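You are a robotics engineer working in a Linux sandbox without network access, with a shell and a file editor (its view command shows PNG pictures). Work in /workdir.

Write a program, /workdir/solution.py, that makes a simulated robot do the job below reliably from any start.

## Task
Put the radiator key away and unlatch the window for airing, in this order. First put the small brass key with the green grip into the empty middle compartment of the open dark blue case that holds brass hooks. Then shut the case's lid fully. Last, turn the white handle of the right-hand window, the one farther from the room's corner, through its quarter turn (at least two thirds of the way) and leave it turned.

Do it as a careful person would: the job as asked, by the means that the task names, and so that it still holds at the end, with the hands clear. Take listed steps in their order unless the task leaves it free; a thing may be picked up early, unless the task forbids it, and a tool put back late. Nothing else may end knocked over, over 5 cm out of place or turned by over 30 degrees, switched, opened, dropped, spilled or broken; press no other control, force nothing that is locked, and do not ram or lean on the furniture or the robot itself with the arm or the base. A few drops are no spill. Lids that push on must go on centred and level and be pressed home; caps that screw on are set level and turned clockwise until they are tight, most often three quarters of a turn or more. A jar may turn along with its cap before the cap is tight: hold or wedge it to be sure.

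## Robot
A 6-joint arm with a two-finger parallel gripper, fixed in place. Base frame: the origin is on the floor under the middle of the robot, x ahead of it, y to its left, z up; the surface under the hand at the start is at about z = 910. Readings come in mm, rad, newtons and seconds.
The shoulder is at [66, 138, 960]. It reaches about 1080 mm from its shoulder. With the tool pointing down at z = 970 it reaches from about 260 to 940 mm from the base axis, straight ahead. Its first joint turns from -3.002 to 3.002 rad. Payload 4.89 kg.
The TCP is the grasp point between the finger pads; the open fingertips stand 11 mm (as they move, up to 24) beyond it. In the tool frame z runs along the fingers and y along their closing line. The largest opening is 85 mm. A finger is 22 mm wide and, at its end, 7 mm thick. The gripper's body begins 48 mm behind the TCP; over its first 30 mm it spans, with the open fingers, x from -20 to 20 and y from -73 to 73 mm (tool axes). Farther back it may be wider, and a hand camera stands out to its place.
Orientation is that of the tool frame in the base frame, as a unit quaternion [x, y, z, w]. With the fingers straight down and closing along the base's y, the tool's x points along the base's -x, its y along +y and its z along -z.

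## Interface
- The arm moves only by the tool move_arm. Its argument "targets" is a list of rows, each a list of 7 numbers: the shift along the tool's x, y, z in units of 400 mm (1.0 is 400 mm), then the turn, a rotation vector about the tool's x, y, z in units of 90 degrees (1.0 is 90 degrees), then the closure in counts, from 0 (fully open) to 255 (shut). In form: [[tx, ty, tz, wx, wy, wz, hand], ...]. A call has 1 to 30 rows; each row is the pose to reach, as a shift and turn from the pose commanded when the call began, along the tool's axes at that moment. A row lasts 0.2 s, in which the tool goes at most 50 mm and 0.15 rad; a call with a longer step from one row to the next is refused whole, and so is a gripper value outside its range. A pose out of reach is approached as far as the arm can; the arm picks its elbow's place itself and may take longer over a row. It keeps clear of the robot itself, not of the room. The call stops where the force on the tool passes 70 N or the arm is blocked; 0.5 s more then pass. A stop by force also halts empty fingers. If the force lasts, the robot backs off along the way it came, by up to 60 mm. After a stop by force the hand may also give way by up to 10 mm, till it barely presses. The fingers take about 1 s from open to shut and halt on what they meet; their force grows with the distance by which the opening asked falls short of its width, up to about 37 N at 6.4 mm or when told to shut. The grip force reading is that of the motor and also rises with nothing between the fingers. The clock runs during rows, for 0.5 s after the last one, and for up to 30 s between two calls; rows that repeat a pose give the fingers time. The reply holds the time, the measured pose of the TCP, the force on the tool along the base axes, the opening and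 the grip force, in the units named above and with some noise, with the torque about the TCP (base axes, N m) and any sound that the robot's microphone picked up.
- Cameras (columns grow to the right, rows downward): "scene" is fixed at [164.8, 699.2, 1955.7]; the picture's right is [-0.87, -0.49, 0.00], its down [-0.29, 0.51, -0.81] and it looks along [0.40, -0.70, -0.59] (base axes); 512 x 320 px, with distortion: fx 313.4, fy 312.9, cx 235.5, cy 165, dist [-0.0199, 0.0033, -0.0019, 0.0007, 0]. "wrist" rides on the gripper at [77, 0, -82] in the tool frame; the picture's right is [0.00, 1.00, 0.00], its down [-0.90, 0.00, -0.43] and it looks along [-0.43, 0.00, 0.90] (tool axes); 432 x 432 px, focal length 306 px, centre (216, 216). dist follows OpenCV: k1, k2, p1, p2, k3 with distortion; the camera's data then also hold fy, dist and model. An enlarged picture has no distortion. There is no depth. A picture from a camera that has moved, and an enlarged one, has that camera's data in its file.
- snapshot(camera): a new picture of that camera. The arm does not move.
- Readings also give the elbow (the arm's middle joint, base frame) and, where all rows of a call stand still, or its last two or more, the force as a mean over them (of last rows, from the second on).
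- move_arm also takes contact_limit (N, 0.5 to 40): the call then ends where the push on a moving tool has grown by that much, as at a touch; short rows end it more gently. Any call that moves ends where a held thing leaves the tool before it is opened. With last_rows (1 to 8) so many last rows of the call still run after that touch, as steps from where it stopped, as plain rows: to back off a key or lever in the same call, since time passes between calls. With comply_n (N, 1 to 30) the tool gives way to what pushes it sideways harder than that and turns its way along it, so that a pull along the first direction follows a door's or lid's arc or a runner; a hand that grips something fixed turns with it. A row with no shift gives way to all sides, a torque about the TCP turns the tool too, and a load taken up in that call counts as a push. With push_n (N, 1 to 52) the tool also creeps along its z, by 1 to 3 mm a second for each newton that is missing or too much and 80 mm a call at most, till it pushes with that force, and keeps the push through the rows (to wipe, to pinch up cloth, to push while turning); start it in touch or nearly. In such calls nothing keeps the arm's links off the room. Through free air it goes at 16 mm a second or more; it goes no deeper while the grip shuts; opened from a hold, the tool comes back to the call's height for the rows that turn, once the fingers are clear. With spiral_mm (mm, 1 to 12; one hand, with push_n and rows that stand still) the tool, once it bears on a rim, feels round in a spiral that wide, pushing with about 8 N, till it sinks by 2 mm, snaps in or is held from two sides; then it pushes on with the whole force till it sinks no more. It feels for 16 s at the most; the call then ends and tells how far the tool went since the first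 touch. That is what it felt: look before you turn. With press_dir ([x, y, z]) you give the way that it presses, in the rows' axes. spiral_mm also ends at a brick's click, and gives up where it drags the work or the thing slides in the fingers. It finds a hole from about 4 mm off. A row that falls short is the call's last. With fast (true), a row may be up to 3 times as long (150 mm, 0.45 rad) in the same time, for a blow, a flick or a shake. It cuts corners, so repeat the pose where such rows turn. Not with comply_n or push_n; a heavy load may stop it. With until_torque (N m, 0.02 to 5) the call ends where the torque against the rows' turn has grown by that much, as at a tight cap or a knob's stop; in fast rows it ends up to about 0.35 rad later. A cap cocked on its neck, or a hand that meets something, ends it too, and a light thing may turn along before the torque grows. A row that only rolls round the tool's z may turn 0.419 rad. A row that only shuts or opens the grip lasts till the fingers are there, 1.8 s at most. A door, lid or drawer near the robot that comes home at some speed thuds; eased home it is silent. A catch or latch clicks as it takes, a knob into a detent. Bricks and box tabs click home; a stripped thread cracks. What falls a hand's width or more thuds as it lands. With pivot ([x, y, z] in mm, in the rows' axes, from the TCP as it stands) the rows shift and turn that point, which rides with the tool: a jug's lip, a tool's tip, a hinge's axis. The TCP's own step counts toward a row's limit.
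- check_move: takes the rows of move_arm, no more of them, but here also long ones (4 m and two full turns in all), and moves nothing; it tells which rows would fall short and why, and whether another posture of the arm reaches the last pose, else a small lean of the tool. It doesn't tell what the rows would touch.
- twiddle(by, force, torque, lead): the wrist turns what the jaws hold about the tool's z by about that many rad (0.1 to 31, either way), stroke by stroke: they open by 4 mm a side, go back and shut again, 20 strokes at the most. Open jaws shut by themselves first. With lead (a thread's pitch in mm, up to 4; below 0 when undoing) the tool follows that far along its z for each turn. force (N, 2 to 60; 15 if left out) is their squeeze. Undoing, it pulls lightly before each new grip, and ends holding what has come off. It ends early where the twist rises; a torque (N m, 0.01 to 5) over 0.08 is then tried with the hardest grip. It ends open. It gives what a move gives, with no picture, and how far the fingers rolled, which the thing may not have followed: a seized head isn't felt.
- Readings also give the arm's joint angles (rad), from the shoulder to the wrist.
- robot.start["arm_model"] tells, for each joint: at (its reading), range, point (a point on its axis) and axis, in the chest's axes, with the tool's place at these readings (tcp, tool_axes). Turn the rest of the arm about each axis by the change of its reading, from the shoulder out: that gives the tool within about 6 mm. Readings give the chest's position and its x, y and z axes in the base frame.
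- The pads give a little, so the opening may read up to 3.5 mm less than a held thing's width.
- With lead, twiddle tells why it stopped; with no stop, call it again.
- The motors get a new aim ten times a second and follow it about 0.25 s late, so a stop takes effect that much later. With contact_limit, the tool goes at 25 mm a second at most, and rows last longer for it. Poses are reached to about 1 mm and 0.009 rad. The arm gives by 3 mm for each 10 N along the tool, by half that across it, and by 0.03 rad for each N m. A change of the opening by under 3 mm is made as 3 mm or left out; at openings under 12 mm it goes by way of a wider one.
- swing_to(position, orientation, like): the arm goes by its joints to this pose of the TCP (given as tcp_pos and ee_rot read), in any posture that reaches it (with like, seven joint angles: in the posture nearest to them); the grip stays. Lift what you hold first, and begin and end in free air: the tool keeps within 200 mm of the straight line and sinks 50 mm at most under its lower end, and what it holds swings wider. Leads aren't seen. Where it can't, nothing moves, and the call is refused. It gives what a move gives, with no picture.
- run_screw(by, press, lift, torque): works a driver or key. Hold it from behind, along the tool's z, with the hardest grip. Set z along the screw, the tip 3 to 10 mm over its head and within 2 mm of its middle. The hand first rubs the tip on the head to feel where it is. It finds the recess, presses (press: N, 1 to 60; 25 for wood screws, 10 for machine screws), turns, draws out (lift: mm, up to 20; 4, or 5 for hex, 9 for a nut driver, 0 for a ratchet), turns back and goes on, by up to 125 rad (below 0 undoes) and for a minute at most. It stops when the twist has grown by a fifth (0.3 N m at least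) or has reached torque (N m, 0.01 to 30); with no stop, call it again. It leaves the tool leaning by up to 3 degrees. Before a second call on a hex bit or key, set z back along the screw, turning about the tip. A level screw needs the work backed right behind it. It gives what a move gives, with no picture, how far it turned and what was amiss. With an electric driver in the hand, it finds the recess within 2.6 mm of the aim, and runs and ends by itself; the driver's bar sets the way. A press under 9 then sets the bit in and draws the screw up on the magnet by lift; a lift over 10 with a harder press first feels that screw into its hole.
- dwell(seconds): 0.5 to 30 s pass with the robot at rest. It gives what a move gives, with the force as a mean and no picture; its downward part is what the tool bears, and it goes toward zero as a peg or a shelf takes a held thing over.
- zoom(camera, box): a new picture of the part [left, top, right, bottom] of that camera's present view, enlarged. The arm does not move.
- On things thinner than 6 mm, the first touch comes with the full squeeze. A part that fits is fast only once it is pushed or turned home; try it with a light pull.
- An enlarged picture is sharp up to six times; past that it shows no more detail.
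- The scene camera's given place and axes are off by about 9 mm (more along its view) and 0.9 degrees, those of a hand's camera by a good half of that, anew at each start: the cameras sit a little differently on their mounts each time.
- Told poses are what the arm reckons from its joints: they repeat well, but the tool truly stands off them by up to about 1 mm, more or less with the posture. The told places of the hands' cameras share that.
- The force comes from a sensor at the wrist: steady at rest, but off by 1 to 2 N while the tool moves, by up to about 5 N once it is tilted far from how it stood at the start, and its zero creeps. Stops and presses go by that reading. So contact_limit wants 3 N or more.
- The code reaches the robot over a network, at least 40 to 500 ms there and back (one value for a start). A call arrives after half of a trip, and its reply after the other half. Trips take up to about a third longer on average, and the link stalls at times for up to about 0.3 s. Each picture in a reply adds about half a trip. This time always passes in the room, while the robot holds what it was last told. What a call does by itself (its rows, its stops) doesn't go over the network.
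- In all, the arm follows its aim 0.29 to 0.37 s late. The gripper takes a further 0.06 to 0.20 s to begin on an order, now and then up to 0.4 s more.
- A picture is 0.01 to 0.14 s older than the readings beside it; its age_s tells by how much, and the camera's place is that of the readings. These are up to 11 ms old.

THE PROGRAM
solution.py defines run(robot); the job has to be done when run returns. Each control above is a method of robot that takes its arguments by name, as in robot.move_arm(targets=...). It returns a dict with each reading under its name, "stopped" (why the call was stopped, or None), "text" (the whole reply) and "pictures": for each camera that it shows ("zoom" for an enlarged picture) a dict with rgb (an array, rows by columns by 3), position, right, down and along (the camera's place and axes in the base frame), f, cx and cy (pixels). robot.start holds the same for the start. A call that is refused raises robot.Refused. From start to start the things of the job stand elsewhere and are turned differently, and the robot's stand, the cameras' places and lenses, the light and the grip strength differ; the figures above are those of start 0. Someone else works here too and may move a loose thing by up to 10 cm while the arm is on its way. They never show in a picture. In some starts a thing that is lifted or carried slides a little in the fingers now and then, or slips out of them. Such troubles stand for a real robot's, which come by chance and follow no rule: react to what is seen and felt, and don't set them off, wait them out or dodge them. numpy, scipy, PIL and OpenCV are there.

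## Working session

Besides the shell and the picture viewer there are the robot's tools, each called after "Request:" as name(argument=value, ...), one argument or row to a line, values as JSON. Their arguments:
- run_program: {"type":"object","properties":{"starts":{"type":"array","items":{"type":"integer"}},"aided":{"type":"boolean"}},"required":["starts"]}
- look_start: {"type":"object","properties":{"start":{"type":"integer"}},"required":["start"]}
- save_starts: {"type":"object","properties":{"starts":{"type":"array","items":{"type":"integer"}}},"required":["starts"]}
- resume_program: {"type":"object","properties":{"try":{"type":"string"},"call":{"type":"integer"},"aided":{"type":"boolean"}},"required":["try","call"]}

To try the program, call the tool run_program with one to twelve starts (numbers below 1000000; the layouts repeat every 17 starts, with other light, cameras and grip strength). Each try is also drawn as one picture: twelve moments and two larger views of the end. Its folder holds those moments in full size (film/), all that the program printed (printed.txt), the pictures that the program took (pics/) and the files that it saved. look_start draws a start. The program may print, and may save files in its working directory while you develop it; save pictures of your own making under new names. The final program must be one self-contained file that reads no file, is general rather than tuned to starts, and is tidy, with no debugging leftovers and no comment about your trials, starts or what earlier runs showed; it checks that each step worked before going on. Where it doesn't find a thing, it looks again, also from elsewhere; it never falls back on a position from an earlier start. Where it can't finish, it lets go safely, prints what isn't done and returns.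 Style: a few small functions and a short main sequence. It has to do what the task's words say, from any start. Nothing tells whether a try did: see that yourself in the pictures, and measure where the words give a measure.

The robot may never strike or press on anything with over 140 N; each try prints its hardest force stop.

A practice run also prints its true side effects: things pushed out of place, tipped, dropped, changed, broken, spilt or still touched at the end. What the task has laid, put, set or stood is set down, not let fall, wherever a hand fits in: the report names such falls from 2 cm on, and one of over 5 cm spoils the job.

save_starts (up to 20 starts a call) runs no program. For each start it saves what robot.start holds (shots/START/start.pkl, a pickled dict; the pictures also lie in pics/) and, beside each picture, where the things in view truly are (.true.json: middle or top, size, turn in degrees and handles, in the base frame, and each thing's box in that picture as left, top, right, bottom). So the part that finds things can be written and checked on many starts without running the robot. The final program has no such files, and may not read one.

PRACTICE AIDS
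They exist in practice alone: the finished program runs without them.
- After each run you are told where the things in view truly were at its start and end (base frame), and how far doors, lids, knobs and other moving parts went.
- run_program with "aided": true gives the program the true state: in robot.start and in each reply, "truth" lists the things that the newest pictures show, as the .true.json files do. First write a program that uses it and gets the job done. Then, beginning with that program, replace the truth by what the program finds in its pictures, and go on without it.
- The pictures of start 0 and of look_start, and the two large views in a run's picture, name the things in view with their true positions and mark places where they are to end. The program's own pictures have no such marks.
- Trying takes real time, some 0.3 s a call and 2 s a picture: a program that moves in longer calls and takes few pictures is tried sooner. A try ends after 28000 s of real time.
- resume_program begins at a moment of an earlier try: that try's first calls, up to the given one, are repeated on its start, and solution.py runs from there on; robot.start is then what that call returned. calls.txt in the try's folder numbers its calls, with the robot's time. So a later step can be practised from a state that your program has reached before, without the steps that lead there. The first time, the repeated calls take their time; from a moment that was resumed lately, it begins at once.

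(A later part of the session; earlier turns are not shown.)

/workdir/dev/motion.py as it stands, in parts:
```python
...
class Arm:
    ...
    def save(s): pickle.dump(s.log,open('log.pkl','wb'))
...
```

```bash
cd /workdir; python3 - <<'E'
import ast,re,collections
src=open('solution.py').read(); t=ast.parse(src)
words=collections.Counter(re.findall(r'[A-Za-z_]\w*',src))
for n in ast.walk(t):
    if isinstance(n,(ast.FunctionDef,ast.ClassDef)) and words[n.name]<2: print('unused',n.name)
    if isinstance(n,ast.Name) and isinstance(n.ctx,ast.Store) and words[n.id]<2: print('unused',n.id)
    if isinstance(n,ast.alias) and words[n.asname or n.name]<2: print('unused',n.name)
print(sorted(((n.end_lineno-n.lineno+1,n.name) for n in ast.walk(t) if isinstance(n,ast.FunctionDef)),reverse=True)[:6])
S=[71230+18*i+17*37*i*i for i in range(17)]; print(S,[s%17 for s in S])
E
cmp solution.py dev/sol.py && echo same; mkdir -p dev/v6; cp dev/p*.py solution.py dev/v6/; tail -15 solution.py
```

```text
unused run
[(29, 'calibrate'), (23, 'find_light'), (21, 'survey'), (21, 'nudge_key'), (20, 'approach_key'), (19, 'shut_lid')]
[71230, 71877, 73782, 76945, 81366, 87045, 93982, 102177, 111630, 122341, 134310, 147537, 162022, 177765, 194766, 213025, 232542] [0, 1, 2, 3, 4, 5, 6, 7, 8, 9, 10, 11, 12, 13, 14, 15, 16]
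same
            print(f"Trouble: {trouble}")
            back_off(hand)
    return False


def run(robot):
    hand, top = Hand(robot), Worktop()
    steps = [("put the key into the case", lambda: stow_key(hand, top), 6),
             ("shut the lid", lambda: shut_lid(hand, top), 3),
             ("turn the window handle", lambda: turn_handle(hand), 2)]
    for number, (_, step, tries) in enumerate(steps):
        if not attempt(hand, step, tries):
            print("Not done:", "; ".join(words for words, _, _ in steps[number:]))
            return
    print("Done: the key is in the case, the lid is shut and the handle is turned.")
```

Request:
run_program(
  starts=[71230,71877,73782,76945,81366,87045,93982,102177,111630],
)

```text
start 71230: the program ran to its end; ended at 150 s after 61 calls; force stops 0; side effects: none; picture: runs/027_start71230/film.png
truly, at the start (base frame, mm): radiator key middle [355.0, 67.0, 915.0], turned -5.0 degrees; hook case middle [434.0, -80.0, 928.0], turned 5.0 degrees; hook case lid middle [427.0, -1.0, 1016.0], turned to 100.0 degrees (shut 0.0, open 115.0); second window handle middle [1018.0, 32.0, 1448.0], turned to 0.0 degrees (shut 0.0, open 90.0); work light middle [662.0, -96.0, 995.0], turned -70.0 degrees; cup hook middle [508.0, -93.0, 917.0], turned 3.0 degrees; battery pack middle [688.0, -86.0, 953.0], turned -70.0 degrees; cup hook middle [364.0, -87.0, 917.0], turned 5.0 degrees; cup hook middle [366.0, -119.0, 917.0], turned 7.0 degrees
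truly, at the end (base frame, mm): hook case middle [434.0, -80.0, 928.0], turned 5.0 degrees; hook case lid middle [435.0, -82.0, 949.0], turned to -0.0 degrees (shut 0.0, open 115.0); second window handle middle [1018.0, 1.0, 1471.0], turned to 89.7 degrees (shut 0.0, open 90.0); second window middle [1066.0, -192.0, 1459.0], turned to 0.0 degrees (shut 0.0, open 55.0)
truly, parts that move: hook case lid turns from 0 (shut) to 115 (open) degrees: 100 at the start, -0 to 100 on the way, -0 at the end; second window handle turns from 0 (shut) to 90 (open) degrees: 0 at the start, 0 to 89.7 on the way, 89.7 at the end; work light switch turns from -7 (shut) to 7 (open) degrees: -7 at the start, -7 to -7 on the way, -7 at the end; left window unit door turns from 0 (shut) to 100 (open) degrees: 0 at the start, 0 to 0 on the way, 0 at the end; second window turns from 0 (shut) to 55 (open) degrees: 0 at the start, 0 to 0 on the way, 0 at the end
Done: the key is in the case, the lid is shut and the handle is turned.

start 71877: the program ran to its end; ended at 150 s after 61 calls; force stops 0; side effects: none; picture: runs/027_start71877/film.png
truly, at the start (base frame, mm): radiator key middle [611.0, 128.0, 915.0], turned 138.0 degrees; hook case middle [449.0, 109.0, 928.0], turned 113.0 degrees; hook case lid middle [376.0, 78.0, 1016.0], turned to 100.0 degrees (shut 0.0, open 115.0); second window handle middle [1018.0, 32.0, 1448.0], turned to 0.0 degrees (shut 0.0, open 90.0); cup hook middle [438.0, 183.0, 917.0], turned 111.0 degrees; cup hook middle [401.0, 167.0, 917.0], turned 114.0 degrees; cup hook middle [507.0, 57.0, 917.0], turned 115.0 degrees; cup hook middle [478.0, 44.0, 917.0], turned 113.0 degrees; work light switch middle [611.0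, -114.0, 1084.0], turned to -7.0 degrees (shut -7.0, open 7.0); cup hook middle [446.0, 30.0, 917.0], turned 111.0 degrees; work light middle [662.0, -96.0, 995.0], turned -70.0 degrees; battery pack middle [688.0, -86.0, 953.0], turned -70.0 degrees; sink tap middle [835.0, 374.0, 992.0], turned to 0.0 degrees (shut 0.0, open 60.0)
truly, at the end (base frame, mm): hook case middle [449.0, 109.0, 928.0], turned 113.0 degrees; hook case lid middle [451.0, 110.0, 949.0], turned to -0.0 degrees (shut 0.0, open 115.0); second window handle middle [1019.0, 1.0, 1471.0], turned to 89.4 degrees (shut 0.0, open 90.0); second window middle [1066.0, -192.0, 1459.0], turned to 0.1 degrees (shut 0.0, open 55.0)
truly, parts that move: hook case lid turns from 0 (shut) to 115 (open) degrees: 100 at the start, -0 to 100 on the way, -0 at the end; second window handle turns from 0 (shut) to 90 (open) degrees: 0 at the start, 0 to 89.4 on the way, 89.4 at the end; work light switch turns from -7 (shut) to 7 (open) degrees: -7 at the start, -7 to -7 on the way, -7 at the end; sink tap turns from 0 (shut) to 60 (open) degrees: 0 at the start, 0 to 0 on the way, 0 at the end; second window turns from 0 (shut) to 55 (open) degrees: 0 at the start, 0 to 0.1 on the way, 0.1 at the end
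Done: the key is in the case, the lid is shut and the handle is turned.

start 73782: the program ran to its end; ended at 152 s after 61 calls; force stops 0; side effects: none; picture: runs/027_start73782/film.png
truly, at the start (base frame, mm): radiator key middle [480.0, 95.0, 915.0], turned -56.0 degrees; hook case middle [380.0, -26.0, 928.0], turned -174.0 degrees; hook case lid middle [389.0, -105.0, 1016.0], turned to 100.0 degrees (shut 0.0, open 115.0); second window handle middle [1018.0, 132.0, 1448.0], turned to 0.0 degrees (shut 0.0, open 90.0); work light switch middle [611.0, -14.0, 1084.0], turned to -7.0 degrees (shut -7.0, open 7.0); work light middle [662.0, 4.0, 995.0], turned -70.0 degrees; cup hook middle [447.0, 15.0, 917.0], turned -171.0 degrees; battery pack middle [688.0, 14.0, 953.0], turned -70.0 degrees; cup hook middle [450.0, -17.0, 917.0], turned -173.0 degrees; cup hook middle [455.0, -52.0, 917.0], turned -176.0 degrees
truly, at the end (base frame, mm): hook case middle [380.0, -26.0, 928.0], turned -174.0 degrees; hook case lid middle [380.0, -24.0, 949.0], turned to -0.0 degrees (shut 0.0, open 115.0); second window handle middle [1018.0, 101.0, 1471.0], turned to 89.5 degrees (shut 0.0, open 90.0); second window middle [1066.0, -92.0, 1459.0], turned to 0.0 degrees (shut 0.0, open 55.0)
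truly, parts that move: hook case lid turns from 0 (shut) to 115 (open) degrees: 100 at the start, -0 to 100 on the way, -0 at the end; second window handle turns from 0 (shut) to 90 (open) degrees: 0 at the start, 0 to 89.5 on the way, 89.5 at the end; work light switch turns from -7 (shut) to 7 (open) degrees: -7 at the start, -7 to -7 on the way, -7 at the end; second window turns from 0 (shut) to 55 (open) degrees: 0 at the start, 0 to 0 on the way, 0 at the end
Done: the key is in the case, the lid is shut and the handle is turned.

start 76945: the program ran to its end; ended at 144 s after 61 calls; force stops 0; side effects: none; picture: runs/027_start76945/film.png
truly, at the start (base frame, mm): radiator key middle [535.0, 217.0, 915.0], turned 177.0 degrees; hook case middle [378.0, -49.0, 928.0], turned -172.0 degrees; hook case lid middle [389.0, -128.0, 1016.0], turned to 100.0 degrees (shut 0.0, open 115.0); second window handle middle [1018.0, 132.0, 1448.0], turned to 0.0 degrees (shut 0.0, open 90.0); work light switch middle [611.0, -14.0, 1084.0], turned to -7.0 degrees (shut -7.0, open 7.0); work light middle [662.0, 4.0, 995.0], turned -70.0 degrees; battery pack middle [688.0, 14.0, 953.0], turned -70.0 degrees; cup hook middle [444.0, -6.0, 917.0], turned -170.0 degrees; cup hook middle [448.0, -38.0, 917.0], turned -172.0 degrees; cup hook middle [453.0, -73.0, 917.0], turned -175.0 degrees
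truly, at the end (base frame, mm): hook case middle [378.0, -49.0, 928.0], turned -172.0 degrees; hook case lid middle [378.0, -47.0, 949.0], turned to -0.0 degrees (shut 0.0, open 115.0); second window handle middle [1019.0, 101.0, 1471.0], turned to 89.4 degrees (shut 0.0, open 90.0); second window middle [1066.0, -92.0, 1459.0], turned to 0.1 degrees (shut 0.0, open 55.0)
truly, parts that move: hook case lid turns from 0 (shut) to 115 (open) degrees: 100 at the start, -0 to 100 on the way, -0 at the end; second window handle turns from 0 (shut) to 90 (open) degrees: 0 at the start, 0 to 89.4 on the way, 89.4 at the end; work light switch turns from -7 (shut) to 7 (open) degrees: -7 at the start, -7 to -7 on the way, -7 at the end; second window turns from 0 (shut) to 55 (open) degrees: 0 at the start, 0 to 0.1 on the way, 0.1 at the end
Done: the key is in the case, the lid is shut and the handle is turned.

start 81366: the program ran to its end; ended at 142 s after 61 calls; force stops 0; side effects: none; picture: runs/027_start81366/film.png
truly, at the start (base frame, mm): radiator key middle [545.0, 173.0, 915.0], turned -58.0 degrees; hook case middle [364.0, 223.0, 928.0], turned -98.0 degrees; hook case lid middle [444.0, 213.0, 1016.0], turned to 100.3 degrees (shut 0.0, open 115.0); second window handle middle [1018.0, 132.0, 1448.0], turned to 0.0 degrees (shut 0.0, open 90.0); work light switch middle [611.0, -14.0, 1084.0], turned to -7.0 degrees (shut -7.0, open 7.0); work light middle [662.0, 4.0, 995.0], turned -70.0 degrees; battery pack middle [688.0, 14.0, 953.0], turned -70.0 degrees; cup hook middle [368.0, 148.0, 917.0], turned -98.0 degrees; cup hook middle [406.0, 288.0, 917.0], turned -101.0 degrees; laser measure middle [370.0, -260.0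, 924.0], turned 2.0 degrees
truly, at the end (base frame, mm): hook case middle [364.0, 223.0, 928.0], turned -98.0 degrees; hook case lid middle [362.0, 224.0, 949.0], turned to -0.0 degrees (shut 0.0, open 115.0); second window handle middle [1018.0, 101.0, 1471.0], turned to 89.6 degrees (shut 0.0, open 90.0); second window middle [1066.0, -92.0, 1459.0], turned to 0.0 degrees (shut 0.0, open 55.0)
truly, parts that move: hook case lid turns from 0 (shut) to 115 (open) degrees: 100.3 at the start, -0 to 100.4 on the way, -0 at the end; second window handle turns from 0 (shut) to 90 (open) degrees: 0 at the start, 0 to 89.6 on the way, 89.6 at the end; work light switch turns from -7 (shut) to 7 (open) degrees: -7 at the start, -7 to -7 on the way, -7 at the end; sink tap turns from 0 (shut) to 60 (open) degrees: 0 at the start, 0 to 0 on the way, 0 at the end; second window turns from 0 (shut) to 55 (open) degrees: 0 at the start, 0 to 0 on the way, 0 at the end
Done: the key is in the case, the lid is shut and the handle is turned.

start 87045: the program ran to its end; ended at 142 s after 60 calls; force stops 0; side effects: none; picture: runs/027_start87045/film.png
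truly, at the start (base frame, mm): radiator key middle [570.0, 105.0, 915.0], turned 73.0 degrees; hook case middle [397.0, 13.0, 928.0], turned 0.0 degrees; hook case lid middle [396.0, 86.0, 1017.0], turned to 94.6 degrees (shut 0.0, open 115.0); second window handle middle [1018.0, 32.0, 1448.0], turned to 0.0 degrees (shut 0.0, open 90.0); work light switch middle [611.0, -114.0, 1084.0], turned to -7.0 degrees (shut -7.0, open 7.0); cup hook middle [468.0, 34.0, 917.0], turned 1.0 degrees; cup hook middle [468.0, -6.0, 917.0], turned -2.0 degrees; work light middle [662.0, -96.0, 995.0], turned -70.0 degrees; cup hook middle [326.0, -21.0, 917.0], turned 3.0 degrees; battery pack middle [688.0, -86.0, 953.0], turned -70.0 degrees
truly, at the end (base frame, mm): hook case middle [397.0, 13.0, 928.0], turned 0.0 degrees; hook case lid middle [397.0, 10.0, 949.0], turned to -0.0 degrees (shut 0.0, open 115.0); second window handle middle [1018.0, 1.0, 1471.0], turned to 89.3 degrees (shut 0.0, open 90.0); second window middle [1066.0, -192.0, 1459.0], turned to 0.0 degrees (shut 0.0, open 55.0)
truly, parts that move: hook case lid turns from 0 (shut) to 115 (open) degrees: 94.6 at the start, -0 to 94.6 on the way, -0 at the end; second window handle turns from 0 (shut) to 90 (open) degrees: 0 at the start, 0 to 89.3 on the way, 89.3 at the end; work light switch turns from -7 (shut) to 7 (open) degrees: -7 at the start, -7 to -7 on the way, -7 at the end; sink tap turns from 0 (shut) to 60 (open) degrees: 0 at the start, 0 to 0 on the way, 0 at the end; second window turns from 0 (shut) to 55 (open) degrees: 0 at the start, 0 to 0 on the way, 0 at the end
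Done: the key is in the case, the lid is shut and the handle is turned.

start 93982: the program ran to its end; ended at 156 s after 61 calls; force stops 0; side effects: none; picture: runs/027_start93982/film.png
truly, at the start (base frame, mm): radiator key middle [522.0, 96.0, 915.0], turned 19.0 degrees; hook case middle [435.0, -67.0, 928.0], turned -104.0 degrees; hook case lid middle [512.0, -87.0, 1016.0], turned to 100.0 degrees (shut 0.0, open 115.0); second window handle middle [1018.0, 32.0, 1448.0], turned to 0.0 degrees (shut 0.0, open 90.0); cup hook middle [486.0, -6.0, 917.0], turned -107.0 degrees; cup hook middle [451.0, 2.0, 917.0], turned -104.0 degrees; cup hook middle [420.0, 10.0, 917.0], turned -102.0 degrees; work light middle [662.0, -96.0, 995.0], turned -70.0 degrees; battery pack middle [688.0, -86.0, 953.0], turned -70.0 degrees
truly, at the end (base frame, mm): hook case middle [435.0, -67.0, 928.0], turned -104.0 degrees; hook case lid middle [433.0, -66.0, 949.0], turned to -0.0 degrees (shut 0.0, open 115.0); second window handle middle [1018.0, 1.0, 1471.0], turned to 89.6 degrees (shut 0.0, open 90.0); second window middle [1066.0, -192.0, 1459.0], turned to 0.0 degrees (shut 0.0, open 55.0)
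truly, parts that move: hook case lid turns from 0 (shut) to 115 (open) degrees: 100 at the start, -0 to 100 on the way, -0 at the end; second window handle turns from 0 (shut) to 90 (open) degrees: 0 at the start, 0 to 89.6 on the way, 89.6 at the end; work light switch turns from -7 (shut) to 7 (open) degrees: -7 at the start, -7 to -7 on the way, -7 at the end; laser measure key slides from 0 (shut) to 4 (open) mm: -0 at the start, -0 to -0 on the way, -0 at the end; sink tap turns from 0 (shut) to 60 (open) degrees: 0 at the start, 0 to 0 on the way, 0 at the end; left window unit door turns from 0 (shut) to 100 (open) degrees: 0 at the start, 0 to 0 on the way, 0 at the end; second window turns from 0 (shut) to 55 (open) degrees: 0 at the start, 0 to 0 on the way, 0 at the end
Done: the key is in the case, the lid is shut and the handle is turned.

start 102177: the program ran to its end; ended at 153 s after 62 calls; force stops 0; side effects: none; picture: runs/027_start102177/film.png
truly, at the start (base frame, mm): radiator key middle [496.0, 9.0, 915.0], turned -17.0 degrees; hook case middle [375.0, -136.0, 928.0], turned 18.0 degrees; hook case lid middle [350.0, -60.0, 1016.0], turned to 100.0 degrees (shut 0.0, open 115.0); second window handle middle [1018.0, 32.0, 1448.0], turned to 0.0 degrees (shut 0.0, open 90.0); work light switch middle [611.0, -114.0, 1084.0], turned to -7.0 degrees (shut -7.0, open 7.0); work light middle [662.0, -96.0, 995.0], turned -70.0 degrees; cup hook middle [436.0, -93.0, 917.0], turned 19.0 degrees; battery pack middle [688.0, -86.0, 953.0], turned -70.0 degrees; cup hook middle [450.0, -131.0, 917.0], turned 16.0 degrees
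truly, at the end (base frame, mm): hook case middle [375.0, -136.0, 928.0], turned 19.0 degrees; hook case lid middle [376.0, -138.0, 949.0], turned to -0.0 degrees (shut 0.0, open 115.0); second window handle middle [1018.0, 1.0, 1471.0], turned to 89.3 degrees (shut 0.0, open 90.0); second window middle [1066.0, -192.0, 1459.0], turned to 0.1 degrees (shut 0.0, open 55.0)
truly, parts that move: hook case lid turns from 0 (shut) to 115 (open) degrees: 100 at the start, -0 to 100 on the way, -0 at the end; second window handle turns from 0 (shut) to 90 (open) degrees: 0 at the start, 0 to 89.3 on the way, 89.3 at the end; work light switch turns from -7 (shut) to 7 (open) degrees: -7 at the start, -7 to -7 on the way, -7 at the end; laser measure key slides from 0 (shut) to 4 (open) mm: -0 at the start, -0 to -0 on the way, -0 at the end; left window unit door turns from 0 (shut) to 100 (open) degrees: 0 at the start, 0 to 0 on the way, 0 at the end; second window turns from 0 (shut) to 55 (open) degrees: 0 at the start, 0 to 0.1 on the way, 0.1 at the end
Done: the key is in the case, the lid is shut and the handle is turned.

start 111630: the program ran to its end; ended at 144 s after 61 calls; force stops 0; side effects: none; picture: runs/027_start111630/film.png
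truly, at the start (base frame, mm): radiator key middle [452.0, 136.0, 915.0], turned -174.0 degrees; hook case middle [427.0, -70.0, 928.0], turned 41.0 degrees; hook case lid middle [374.0, -10.0, 1016.0], turned to 100.0 degrees (shut 0.0, open 115.0); second window handle middle [1018.0, 82.0, 1448.0], turned to 0.0 degrees (shut 0.0, open 90.0); work light switch middle [611.0, -64.0, 1084.0], turned to -7.0 degrees (shut -7.0, open 7.0); work light middle [662.0, -46.0, 995.0], turned -70.0 degrees; cup hook middle [467.0, -7.0, 917.0], turned 42.0 degrees; cup hook middle [494.0, -36.0, 917.0], turned 39.0 degrees; battery pack middle [688.0, -36.0, 953.0], turned -70.0 degrees; cup hook middle [351.0, -92.0, 917.0], turned 39.0 degrees
truly, at the end (base frame, mm): hook case middle [427.0, -70.0, 928.0], turned 41.0 degrees; hook case lid middle [429.0, -72.0, 949.0], turned to -0.0 degrees (shut 0.0, open 115.0); second window handle middle [1018.0, 51.0, 1471.0], turned to 89.5 degrees (shut 0.0, open 90.0); second window middle [1066.0, -142.0, 1459.0], turned to 0.0 degrees (shut 0.0, open 55.0)
truly, parts that move: hook case lid turns from 0 (shut) to 115 (open) degrees: 100 at the start, -0 to 100 on the way, -0 at the end; second window handle turns from 0 (shut) to 90 (open) degrees: 0 at the start, 0 to 89.5 on the way, 89.5 at the end; work light switch turns from -7 (shut) to 7 (open) degrees: -7 at the start, -7 to -7 on the way, -7 at the end; sink tap turns from 0 (shut) to 60 (open) degrees: 0 at the start, 0 to 0 on the way, 0 at the end; second window turns from 0 (shut) to 55 (open) degrees: 0 at the start, 0 to 0 on the way, 0 at the end
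Done: the key is in the case, the lid is shut and the handle is turned.
```

Request:
run_program(
  starts=[122341,134310,147537,162022,177765,194766,213025,232542],
)

```text
start 122341: the program ran to its end; ended at 136 s after 60 calls; force stops 0; side effects: none; picture: runs/028_start122341/film.png
truly, at the start (base frame, mm): radiator key middle [312.0, 182.0, 915.0], turned 7.0 degrees; hook case middle [382.0, 42.0, 928.0], turned 16.0 degrees; hook case lid middle [365.0, 102.0, 1017.0], turned to 86.1 degrees (shut 0.0, open 115.0); second window handle middle [1018.0, 132.0, 1448.0], turned to 0.0 degrees (shut 0.0, open 90.0); work light switch middle [611.0, -14.0, 1084.0], turned to -7.0 degrees (shut -7.0, open 7.0); cup hook middle [457.0, 43.0, 917.0], turned 13.0 degrees; work light middle [662.0, 4.0, 995.0], turned -70.0 degrees; battery pack middle [688.0, 14.0, 953.0], turned -70.0 degrees
truly, at the end (base frame, mm): hook case middle [382.0, 42.0, 928.0], turned 16.0 degrees; hook case lid middle [383.0, 40.0, 949.0], turned to -0.0 degrees (shut 0.0, open 115.0); second window handle middle [1019.0, 101.0, 1471.0], turned to 89.1 degrees (shut 0.0, open 90.0); second window middle [1066.0, -92.0, 1459.0], turned to 0.1 degrees (shut 0.0, open 55.0)
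truly, parts that move: hook case lid turns from 0 (shut) to 115 (open) degrees: 86.1 at the start, -0 to 86.1 on the way, -0 at the end; second window handle turns from 0 (shut) to 90 (open) degrees: 0 at the start, 0 to 89.1 on the way, 89.1 at the end; work light switch turns from -7 (shut) to 7 (open) degrees: -7 at the start, -7 to -7 on the way, -7 at the end; left window unit door turns from 0 (shut) to 100 (open) degrees: 0 at the start, 0 to 0 on the way, 0 at the end; second window turns from 0 (shut) to 55 (open) degrees: 0 at the start, 0 to 0.1 on the way, 0.1 at the end
Done: the key is in the case, the lid is shut and the handle is turned.

start 134310: the program ran to its end; ended at 157 s after 61 calls; force stops 0; side effects: none; picture: runs/028_start134310/film.png
truly, at the start (base frame, mm): radiator key middle [388.0, -63.0, 915.0], turned -171.0 degrees; hook case middle [340.0, -216.0, 928.0], turned -89.0 degrees; hook case lid middle [420.0, -215.0, 1016.0], turned to 100.0 degrees (shut 0.0, open 115.0); second window handle middle [1018.0, 32.0, 1448.0], turned to 0.0 degrees (shut 0.0, open 90.0); work light switch middle [611.0, -114.0, 1084.0], turned to -7.0 degrees (shut -7.0, open 7.0); work light middle [662.0, -96.0, 995.0], turned -70.0 degrees; battery pack middle [688.0, -86.0, 953.0], turned -70.0 degrees; cup hook middle [373.0, -144.0, 917.0], turned -92.0 degrees
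truly, at the end (base frame, mm): hook case middle [340.0, -216.0, 928.0], turned -90.0 degrees; hook case lid middle [338.0, -216.0, 949.0], turned to -0.0 degrees (shut 0.0, open 115.0); second window handle middle [1018.0, 1.0, 1471.0], turned to 88.8 degrees (shut 0.0, open 90.0); second window middle [1066.0, -192.0, 1459.0], turned to 0.0 degrees (shut 0.0, open 55.0)
truly, parts that move: hook case lid turns from 0 (shut) to 115 (open) degrees: 100 at the start, -0 to 100 on the way, -0 at the end; second window handle turns from 0 (shut) to 90 (open) degrees: 0 at the start, 0 to 88.8 on the way, 88.8 at the end; work light switch turns from -7 (shut) to 7 (open) degrees: -7 at the start, -7 to -7 on the way, -7 at the end; laser measure key slides from 0 (shut) to 4 (open) mm: -0 at the start, -0 to -0 on the way, -0 at the end; damp meter switch turns from -7 (shut) to 7 (open) degrees: -7 at the start, -7 to -7 on the way, -7 at the end; second window turns from 0 (shut) to 55 (open) degrees: 0 at the start, 0 to 0 on the way, 0 at the end
Done: the key is in the case, the lid is shut and the handle is turned.

start 147537: the program ran to its end; ended at 148 s after 61 calls; force stops 0; side effects: none; picture: runs/028_start147537/film.png
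truly, at the start (base frame, mm): radiator key middle [621.0, 101.0, 915.0], turned 18.0 degrees; hook case middle [376.0, -142.0, 928.0], turned -180.0 degrees; hook case lid middle [376.0, -222.0, 1016.0], turned to 100.0 degrees (shut 0.0, open 115.0); second window handle middle [1018.0, 32.0, 1448.0], turned to 0.0 degrees (shut 0.0, open 90.0); work light middle [662.0, -96.0, 995.0], turned -70.0 degrees; battery pack middle [688.0, -86.0, 953.0], turned -70.0 degrees; cup hook middle [447.0, -108.0, 917.0], turned -177.0 degrees; cup hook middle [447.0, -141.0, 917.0], turned -180.0 degrees
truly, at the end (base frame, mm): hook case middle [376.0, -142.0, 928.0], turned -180.0 degrees; hook case lid middle [376.0, -140.0, 949.0], turned to -0.0 degrees (shut 0.0, open 115.0); second window handle middle [1020.0, 2.0, 1471.0], turned to 89.0 degrees (shut 0.0, open 90.0); second window middle [1067.0, -192.0, 1459.0], turned to 0.2 degrees (shut 0.0, open 55.0)
truly, parts that move: hook case lid turns from 0 (shut) to 115 (open) degrees: 100 at the start, -0 to 100 on the way, -0 at the end; second window handle turns from 0 (shut) to 90 (open) degrees: 0 at the start, 0 to 89 on the way, 89 at the end; work light switch turns from -7 (shut) to 7 (open) degrees: -7 at the start, -7 to -7 on the way, -7 at the end; sink tap turns from 0 (shut) to 60 (open) degrees: 0 at the start, 0 to 0 on the way, 0 at the end; left window unit door turns from 0 (shut) to 100 (open) degrees: 0 at the start, 0 to 0 on the way, 0 at the end; second window turns from 0 (shut) to 55 (open) degrees: 0 at the start, 0 to 0.2 on the way, 0.2 at the end
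Done: the key is in the case, the lid is shut and the handle is turned.

start 162022: the program ran to its end; ended at 204 s after 81 calls; force stops 0; side effects: none; picture: runs/028_start162022/film.png
truly, at the start (base frame, mm): radiator key middle [360.0, 19.0, 915.0], turned -4.0 degrees; hook case middle [378.0, -204.0, 928.0], turned -7.0 degrees; hook case lid middle [387.0, -125.0, 1016.0], turned to 100.0 degrees (shut 0.0, open 115.0); second window handle middle [1018.0, 32.0, 1448.0], turned to 0.0 degrees (shut 0.0, open 90.0); work light switch middle [611.0, -114.0, 1084.0], turned to -7.0 degrees (shut -7.0, open 7.0); work light middle [662.0, -96.0, 995.0], turned -70.0 degrees; battery pack middle [688.0, -86.0, 953.0], turned -70.0 degrees
truly, at the end (base frame, mm): hook case middle [378.0, -204.0, 928.0], turned -7.0 degrees; hook case lid middle [378.0, -206.0, 949.0], turned to -0.0 degrees (shut 0.0, open 115.0); second window handle middle [1019.0, 1.0, 1471.0], turned to 89.3 degrees (shut 0.0, open 90.0); second window middle [1066.0, -192.0, 1459.0], turned to 0.2 degrees (shut 0.0, open 55.0)
truly, parts that move: hook case lid turns from 0 (shut) to 115 (open) degrees: 100 at the start, -0 to 100 on the way, -0 at the end; second window handle turns from 0 (shut) to 90 (open) degrees: 0 at the start, 0 to 89.3 on the way, 89.3 at the end; work light switch turns from -7 (shut) to 7 (open) degrees: -7 at the start, -7 to -7 on the way, -7 at the end; left window unit door turns from 0 (shut) to 100 (open) degrees: 0 at the start, 0 to 0 on the way, 0 at the end; second window turns from 0 (shut) to 55 (open) degrees: 0 at the start, 0 to 0.2 on the way, 0.2 at the end
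Trouble: the key is no longer seen where it was
Done: the key is in the case, the lid is shut and the handle is turned.

start 177765: the program ran to its end; ended at 145 s after 61 calls; force stops 0; side effects: none; picture: runs/028_start177765/film.png
truly, at the start (base frame, mm): radiator key middle [533.0, 296.0, 915.0], turned 159.0 degrees; hook case middle [417.0, -33.0, 928.0], turned 148.0 degrees; hook case lid middle [374.0, -100.0, 1016.0], turned to 100.0 degrees (shut 0.0, open 115.0); second window handle middle [1018.0, 182.0, 1448.0], turned to 0.0 degrees (shut 0.0, open 90.0); work light switch middle [611.0, 36.0, 1084.0], turned to -7.0 degrees (shut -7.0, open 7.0); work light middle [662.0, 54.0, 995.0], turned -70.0 degrees; battery pack middle [688.0, 64.0, 953.0], turned -70.0 degrees; cup hook middle [366.0, 22.0, 917.0], turned 146.0 degrees; cup hook middle [495.0, -42.0, 917.0], turned 150.0 degrees; cup hook middle [477.0, -70.0, 917.0], turned 148.0 degrees
truly, at the end (base frame, mm): hook case middle [417.0, -33.0, 928.0], turned 148.0 degrees; hook case lid middle [418.0, -31.0, 949.0], turned to -0.0 degrees (shut 0.0, open 115.0); second window handle middle [1018.0, 151.0, 1471.0], turned to 89.2 degrees (shut 0.0, open 90.0); second window middle [1066.0, -42.0, 1459.0], turned to 0.0 degrees (shut 0.0, open 55.0)
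truly, parts that move: hook case lid turns from 0 (shut) to 115 (open) degrees: 100 at the start, -0 to 100 on the way, -0 at the end; second window handle turns from 0 (shut) to 90 (open) degrees: 0 at the start, 0 to 89.2 on the way, 89.2 at the end; work light switch turns from -7 (shut) to 7 (open) degrees: -7 at the start, -7 to -7 on the way, -7 at the end; laser measure key slides from 0 (shut) to 4 (open) mm: -0 at the start, -0 to -0 on the way, -0 at the end; sink tap turns from 0 (shut) to 60 (open) degrees: 0 at the start, 0 to 0 on the way, 0 at the end; second window turns from 0 (shut) to 55 (open) degrees: 0 at the start, 0 to 0 on the way, 0 at the end
Done: the key is in the case, the lid is shut and the handle is turned.

start 194766: the program ran to its end; ended at 183 s after 81 calls; force stops 0; side effects: none; picture: runs/028_start194766/film.png
truly, at the start (base frame, mm): radiator key middle [425.0, 130.0, 915.0], turned 40.0 degrees; hook case middle [445.0, -93.0, 928.0], turned -67.0 degrees; hook case lid middle [519.0, -62.0, 1016.0], turned to 100.0 degrees (shut 0.0, open 115.0); second window handle middle [1018.0, 132.0, 1448.0], turned to 0.0 degrees (shut 0.0, open 90.0); work light switch middle [611.0, -14.0, 1084.0], turned to -7.0 degrees (shut -7.0, open 7.0); work light middle [662.0, 4.0, 995.0], turned -70.0 degrees; battery pack middle [688.0, 14.0, 953.0], turned -70.0 degrees; cup hook middle [449.0, -14.0, 917.0], turned -70.0 degrees; cup hook middle [417.0, -28.0, 917.0], turned -67.0 degrees; cup hook middle [387.0, -41.0, 917.0], turned -65.0 degrees
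truly, at the end (base frame, mm): hook case middle [445.0, -93.0, 928.0], turned -67.0 degrees; hook case lid middle [443.0, -94.0, 949.0], turned to -0.0 degrees (shut 0.0, open 115.0); second window handle middle [1018.0, 101.0, 1471.0], turned to 89.7 degrees (shut 0.0, open 90.0); second window middle [1066.0, -92.0, 1459.0], turned to 0.0 degrees (shut 0.0, open 55.0)
truly, parts that move: hook case lid turns from 0 (shut) to 115 (open) degrees: 100 at the start, -0 to 100 on the way, -0 at the end; second window handle turns from 0 (shut) to 90 (open) degrees: 0 at the start, 0 to 89.7 on the way, 89.7 at the end; work light switch turns from -7 (shut) to 7 (open) degrees: -7 at the start, -7 to -7 on the way, -7 at the end; laser measure key slides from 0 (shut) to 4 (open) mm: -0 at the start, -0 to -0 on the way, -0 at the end; damp meter switch turns from -7 (shut) to 7 (open) degrees: -7 at the start, -7 to -7 on the way, -7 at the end; second window turns from 0 (shut) to 55 (open) degrees: 0 at the start, 0 to 0 on the way, 0 at the end
Trouble: the key is no longer seen where it was
Done: the key is in the case, the lid is shut and the handle is turned.

start 213025: the program ran to its end; ended at 142 s after 61 calls; force stops 0; side effects: none; picture: runs/028_start213025/film.png
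truly, at the start (base frame, mm): radiator key middle [417.0, 17.0, 915.0], turned 107.0 degrees; hook case middle [406.0, -301.0, 928.0], turned 92.0 degrees; hook case lid middle [326.0, -304.0, 1016.0], turned to 100.0 degrees (shut 0.0, open 115.0); second window handle middle [1018.0, 32.0, 1448.0], turned to 0.0 degrees (shut 0.0, open 90.0); work light switch middle [611.0, -114.0, 1084.0], turned to -7.0 degrees (shut -7.0, open 7.0); work light middle [662.0, -96.0, 995.0], turned -70.0 degrees; battery pack middle [688.0, -86.0, 953.0], turned -70.0 degrees; cup hook middle [422.0, -228.0, 917.0], turned 90.0 degrees
truly, at the end (base frame, mm): hook case middle [406.0, -301.0, 928.0], turned 92.0 degrees; hook case lid middle [408.0, -301.0, 949.0], turned to -0.0 degrees (shut 0.0, open 115.0); second window handle middle [1019.0, 1.0, 1471.0], turned to 88.9 degrees (shut 0.0, open 90.0); second window middle [1066.0, -192.0, 1459.0], turned to 0.1 degrees (shut 0.0, open 55.0)
truly, parts that move: hook case lid turns from 0 (shut) to 115 (open) degrees: 100 at the start, -0 to 100 on the way, -0 at the end; second window handle turns from 0 (shut) to 90 (open) degrees: 0 at the start, 0 to 88.9 on the way, 88.9 at the end; work light switch turns from -7 (shut) to 7 (open) degrees: -7 at the start, -7 to -7 on the way, -7 at the end; laser measure key slides from 0 (shut) to 4 (open) mm: -0 at the start, -0 to -0 on the way, -0 at the end; damp meter switch turns from -7 (shut) to 7 (open) degrees: -7 at the start, -7 to -7 on the way, -7 at the end; second window turns from 0 (shut) to 55 (open) degrees: 0 at the start, 0 to 0.1 on the way, 0.1 at the end
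Done: the key is in the case, the lid is shut and the handle is turned.

start 232542: the program ran to its end; ended at 196 s after 81 calls; force stops 0; side effects: none; picture: runs/028_start232542/film.png
truly, at the start (base frame, mm): radiator key middle [606.0, 251.0, 915.0], turned 97.0 degrees; hook case middle [368.0, 61.0, 928.0], turned -136.0 degrees; hook case lid middle [423.0, 3.0, 1016.0], turned to 100.0 degrees (shut 0.0, open 115.0); second window handle middle [968.0, 182.0, 1448.0], turned to 0.0 degrees (shut 0.0, open 90.0); work light switch middle [561.0, 36.0, 1084.0], turned to -7.0 degrees (shut -7.0, open 7.0); cup hook middle [396.0, 134.0, 917.0], turned -134.0 degrees; cup hook middle [418.0, 111.0, 917.0], turned -136.0 degrees; cup hook middle [443.0, 86.0, 917.0], turned -139.0 degrees; cup hook middle [303.0, 25.0, 917.0], turned -138.0 degrees; work light middle [612.0, 54.0, 995.0], turned -70.0 degrees; cup hook middle [331.0, -4.0, 917.0], turned -135.0 degrees; battery pack middle [638.0, 64.0, 953.0], turned -70.0 degrees
truly, at the end (base frame, mm): hook case middle [368.0, 61.0, 928.0], turned -136.0 degrees; hook case lid middle [367.0, 63.0, 949.0], turned to -0.0 degrees (shut 0.0, open 115.0); second window handle middle [969.0, 151.0, 1471.0], turned to 89.6 degrees (shut 0.0, open 90.0); second window middle [1016.0, -42.0, 1459.0], turned to 0.1 degrees (shut 0.0, open 55.0)
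truly, parts that move: hook case lid turns from 0 (shut) to 115 (open) degrees: 100 at the start, -0 to 100 on the way, -0 at the end; second window handle turns from 0 (shut) to 90 (open) degrees: 0 at the start, 0 to 89.6 on the way, 89.6 at the end; work light switch turns from -7 (shut) to 7 (open) degrees: -7 at the start, -7 to -7 on the way, -7 at the end; sink tap turns from 0 (shut) to 60 (open) degrees: 0 at the start, 0 to 0 on the way, 0 at the end; second window turns from 0 (shut) to 55 (open) degrees: 0 at the start, 0 to 0.1 on the way, 0.1 at the end
Trouble: the key is no longer seen where it was
Done: the key is in the case, the lid is shut and the handle is turned.
```

```bash
cd /workdir/runs; ls 027_start71230 027_start71230/pics; cat 027_start71230/calls.txt | head -70 | cut -c1-150
```

```text
027_start71230:
calls.txt
film
film.png
pics
printed.txt
solution.py

027_start71230/pics:
000_scene.json
000_scene.png
000_wrist.json
000_wrist.png
003_wrist.json
003_wrist.png
006_wrist.json
006_wrist.png
008_wrist.json
008_wrist.png
011_wrist.json
011_wrist.png
014_wrist.json
014_wrist.png
019_wrist.json
019_wrist.png
022_wrist.json
022_wrist.png
024_wrist.json
024_wrist.png
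033_wrist.json
033_wrist.png
041_wrist.json
041_wrist.png
043_wrist.json
043_wrist.png
055_wrist.json
055_wrist.png
059_wrist.json
059_wrist.png
062_wrist.json
062_wrist.png
065_wrist.json
065_wrist.png
067_wrist.json
067_wrist.png
078_wrist.json
078_wrist.png
080_wrist.json
080_wrist.png
1 1.2 s move_arm
2 3.2 s move_arm
3 3.4 s snapshot
4 6.2 s move_arm
5 6.6 s snapshot
6 9.2 s move_arm
7 9.3 s snapshot
8 12.8 s move_arm
9 13.0 s snapshot
10 21.6 s move_arm
11 21.8 s snapshot
12 24.3 s check_move
13 28.5 s move_arm
14 29.9 s move_arm
15 30.1 s snapshot
16 35.5 s move_arm
17 35.7 s snapshot
18 39.5 s move_arm
19 39.7 s snapshot
20 43.9 s move_arm
21 45.1 s move_arm
22 46.7 s move_arm
23 48.9 s check_move
24 55.8 s move_arm
25 56.0 s snapshot
26 60.3 s move_arm
27 61.7 s move_arm
28 63.7 s move_arm
29 65.9 s move_arm
30 67.3 s move_arm
31 67.5 s snapshot
32 69.6 s move_arm
33 69.8 s snapshot
34 72.3 s move_arm
35 73.8 s check_move
36 75.6 s move_arm
37 87.3 s move_arm
38 88.9 s move_arm
39 94.2 s move_arm
40 96.5 s move_arm
41 98.9 s move_arm
42 99.1 s snapshot
43 101.6 s move_arm
44 105.0 s move_arm
45 105.2 s snapshot
46 107.5 s move_arm
47 107.7 s snapshot
48 119.5 s move_arm
49 119.8 s snapshot
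50 122.1 s move_arm
51 122.3 s snapshot
52 127.0 s move_arm
53 129.8 s move_arm
54 131.8 s move_arm
55 137.7 s move_arm
56 139.9 s move_arm
57 142.1 s move_arm
58 146.7 s move_arm
59 146.9 s snapshot
60 149.2 s move_arm
61 149.4 s snapshot
```

```bash
cd /workdir/runs; cat > /workdir/dev/sheet.py <<'E'
import sys,glob,numpy as np
from PIL import Image,ImageDraw
runs=sorted(sum((glob.glob(f'/workdir/runs/{p}_start*') for p in sys.argv[1:]),[]))
def sheet(idx,size,cols,crop,name):
    S=Image.new('RGB',(cols*size,-(-len(runs)//cols)*size))
    for i,r in enumerate(runs):
        im=Image.open(sorted(glob.glob(r+'/pics/*_wrist.png'))[idx]).convert('RGB').crop(crop).resize((size,size),Image.LANCZOS)
        ImageDraw.Draw(im).text((3,3),r.split('start')[-1],fill=(255,0,0)); S.paste(im,(i%cols*size,i//cols*size))
    S.save(name)
sheet(-8,250,6,(86,30,346,290),'/tmp/key.png'); sheet(-7,170,6,(0,0,432,432),'/tmp/lid.png'); sheet(-1,170,6,(0,0,432,432),'/tmp/handle.png')
a,b=Image.open('/tmp/lid.png'),Image.open('/tmp/handle.png');c=Image.new('RGB',(a.width,2*a.height));c.paste(a,(0,0));c.paste(b,(0,a.height));c.save('/tmp/lidhandle.png')
E
python3 /workdir/dev/sheet.py 027 028 && echo ok
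```

```text
ok
```

View /tmp/key.png

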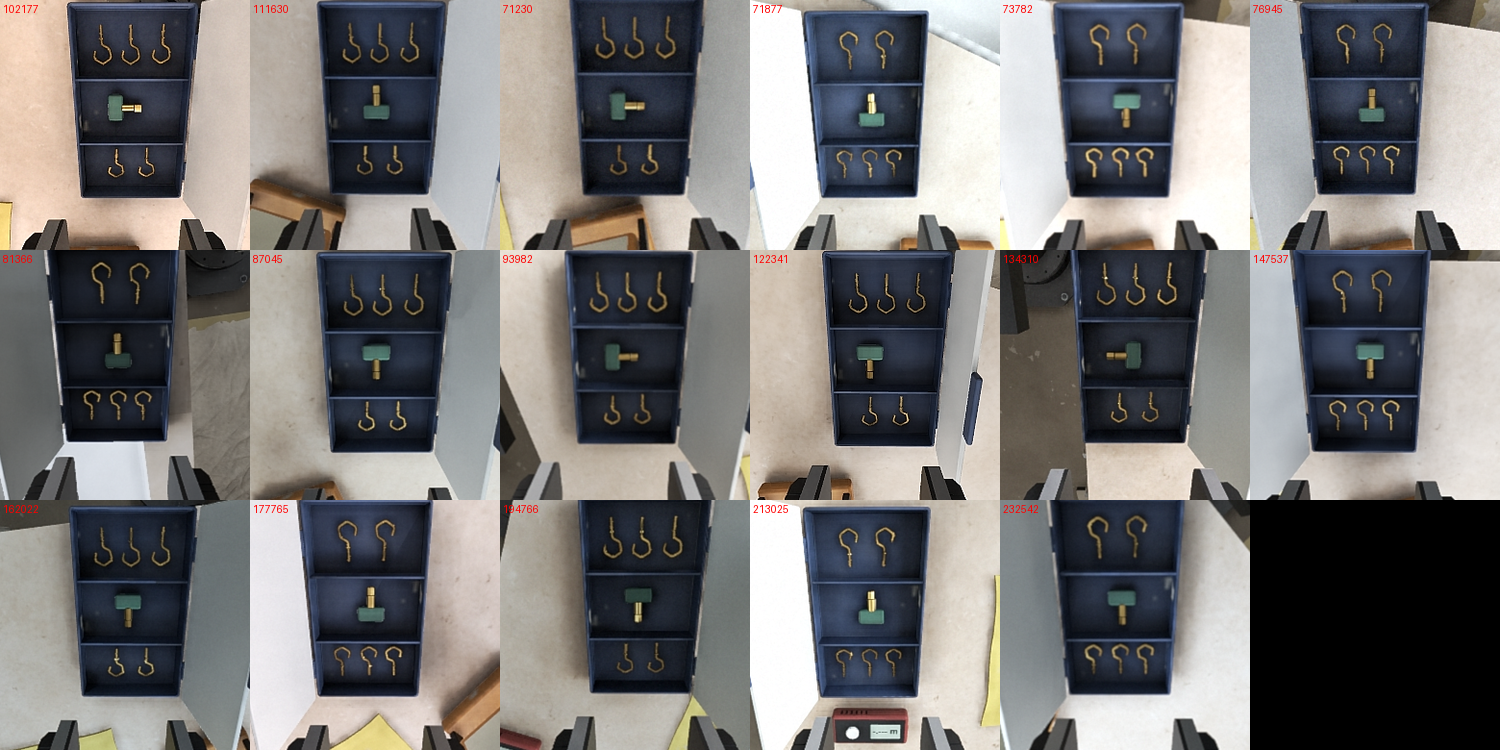

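View /tmp/lidhandle.png

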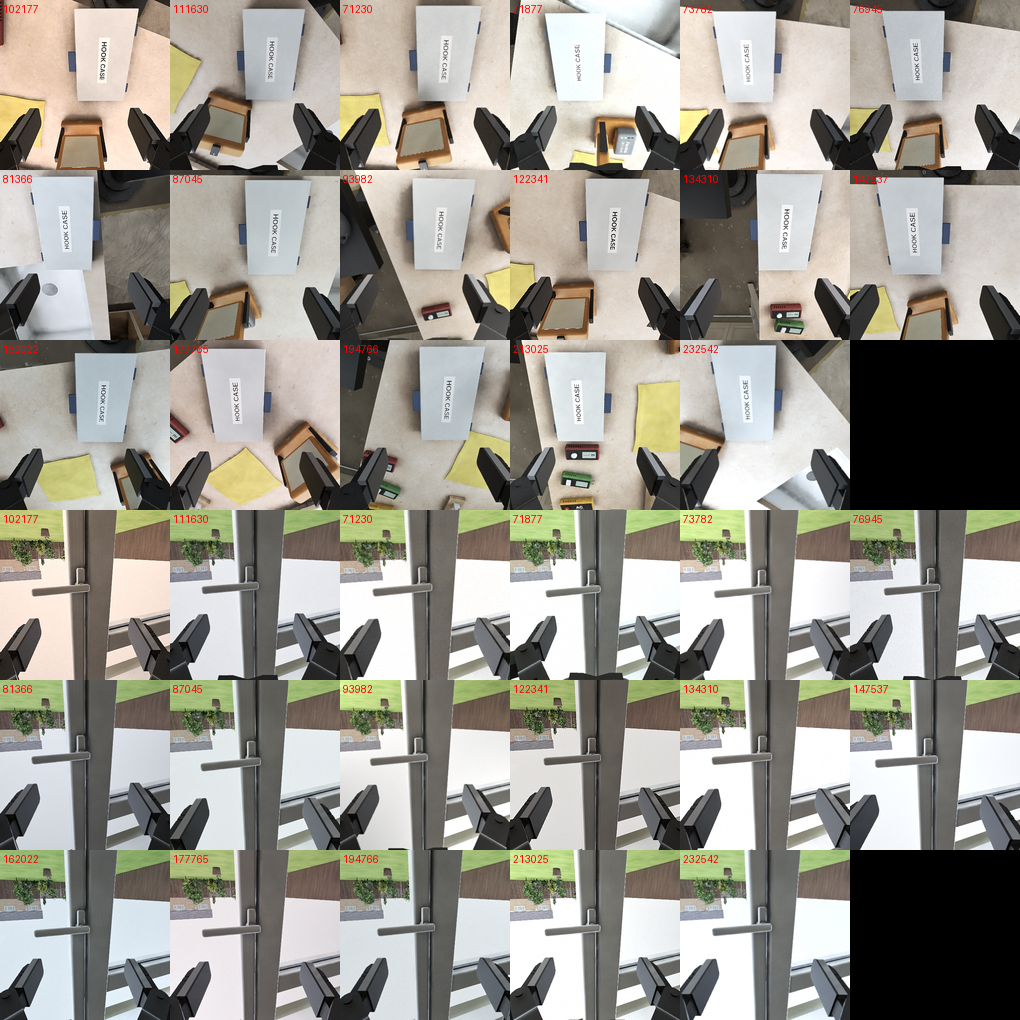

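```bash
cd /workdir/runs; python3 - <<'E'
import glob
from PIL import Image,ImageDraw
S=Image.new('RGB',(4*330,3*330))
for j,r in enumerate(('028_start162022','028_start194766','028_start232542')):
    P=sorted(glob.glob(r+'/pics/*_wrist.png')); print(r,len(P),[p[-13:-10] for p in P])
    for i,k in enumerate((1,9,7,8)):
        im=Image.open(P[k]).convert('RGB').resize((330,330)); ImageDraw.Draw(im).text((3,3),r[9:]+' '+P[k][-13:-10]+' '+('survey 1','survey 2','approach','approach, lower')[i],fill=(255,0,0)); S.paste(im,(i*330,j*330))
S.save('/tmp/m.png')
E
cmp /workdir/solution.py 028_start232542/solution.py && echo "solution.py is the tested file"
```

```text
028_start162022 27 ['000', '003', '006', '008', '011', '014', '019', '022', '024', '029', '032', '034', '037', '040', '045', '048', '050', '058', '066', '068', '080', '084', '086', '089', '091', '101', '103']
028_start194766 27 ['000', '003', '006', '008', '011', '014', '019', '022', '024', '029', '032', '034', '037', '040', '045', '048', '050', '058', '066', '068', '080', '084', '086', '089', '091', '101', '103']
028_start232542 27 ['000', '003', '006', '008', '011', '014', '019', '022', '024', '030', '032', '035', '037', '040', '045', '048', '050', '058', '067', '069', '081', '085', '087', '090', '092', '102', '104']
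solution.py is the tested file
```

View /tmp/m.png

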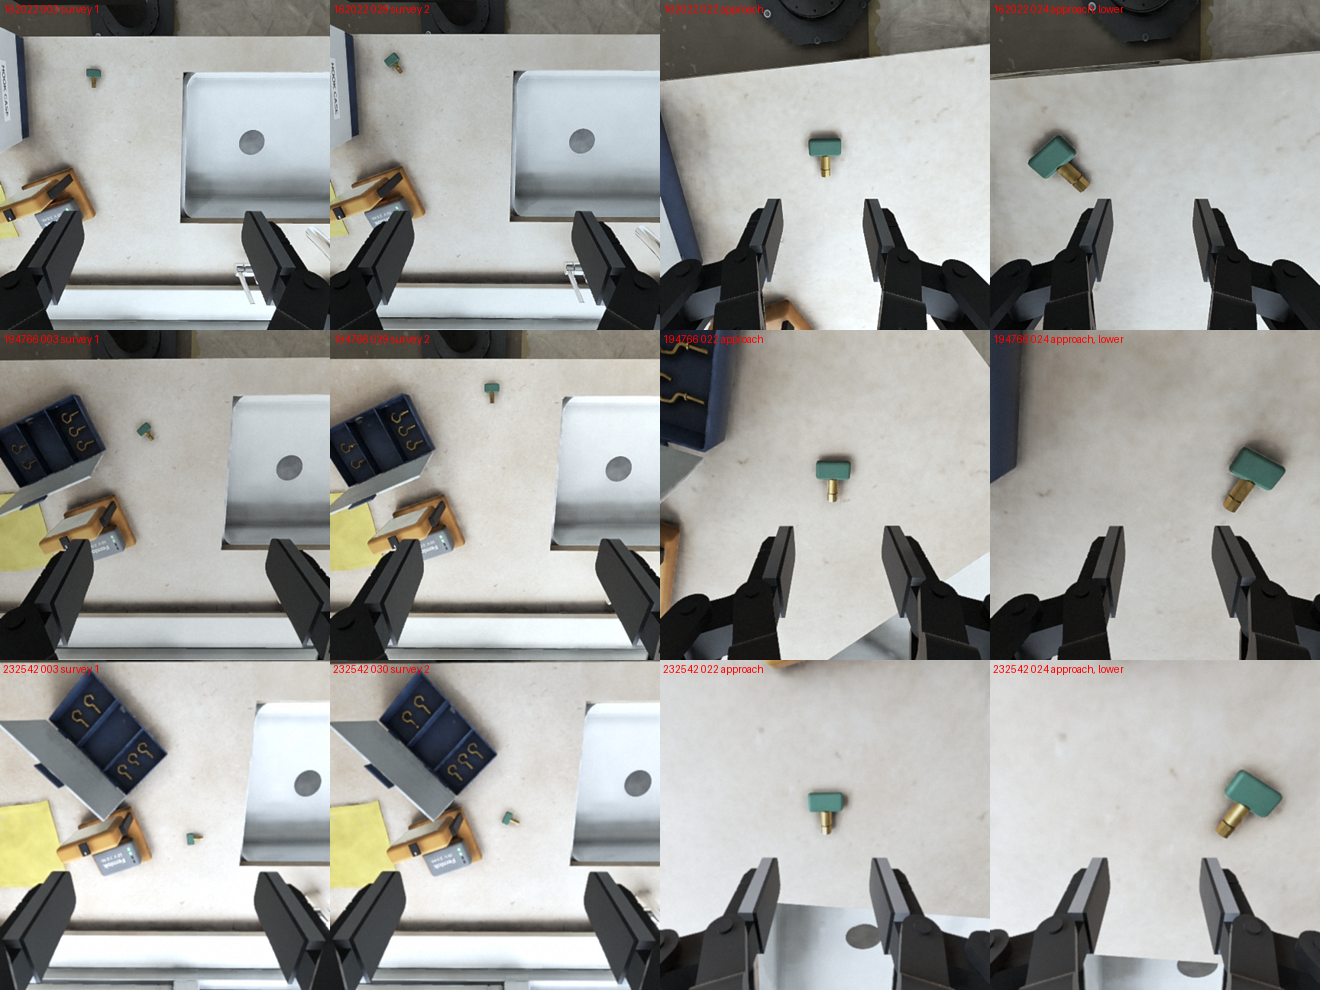

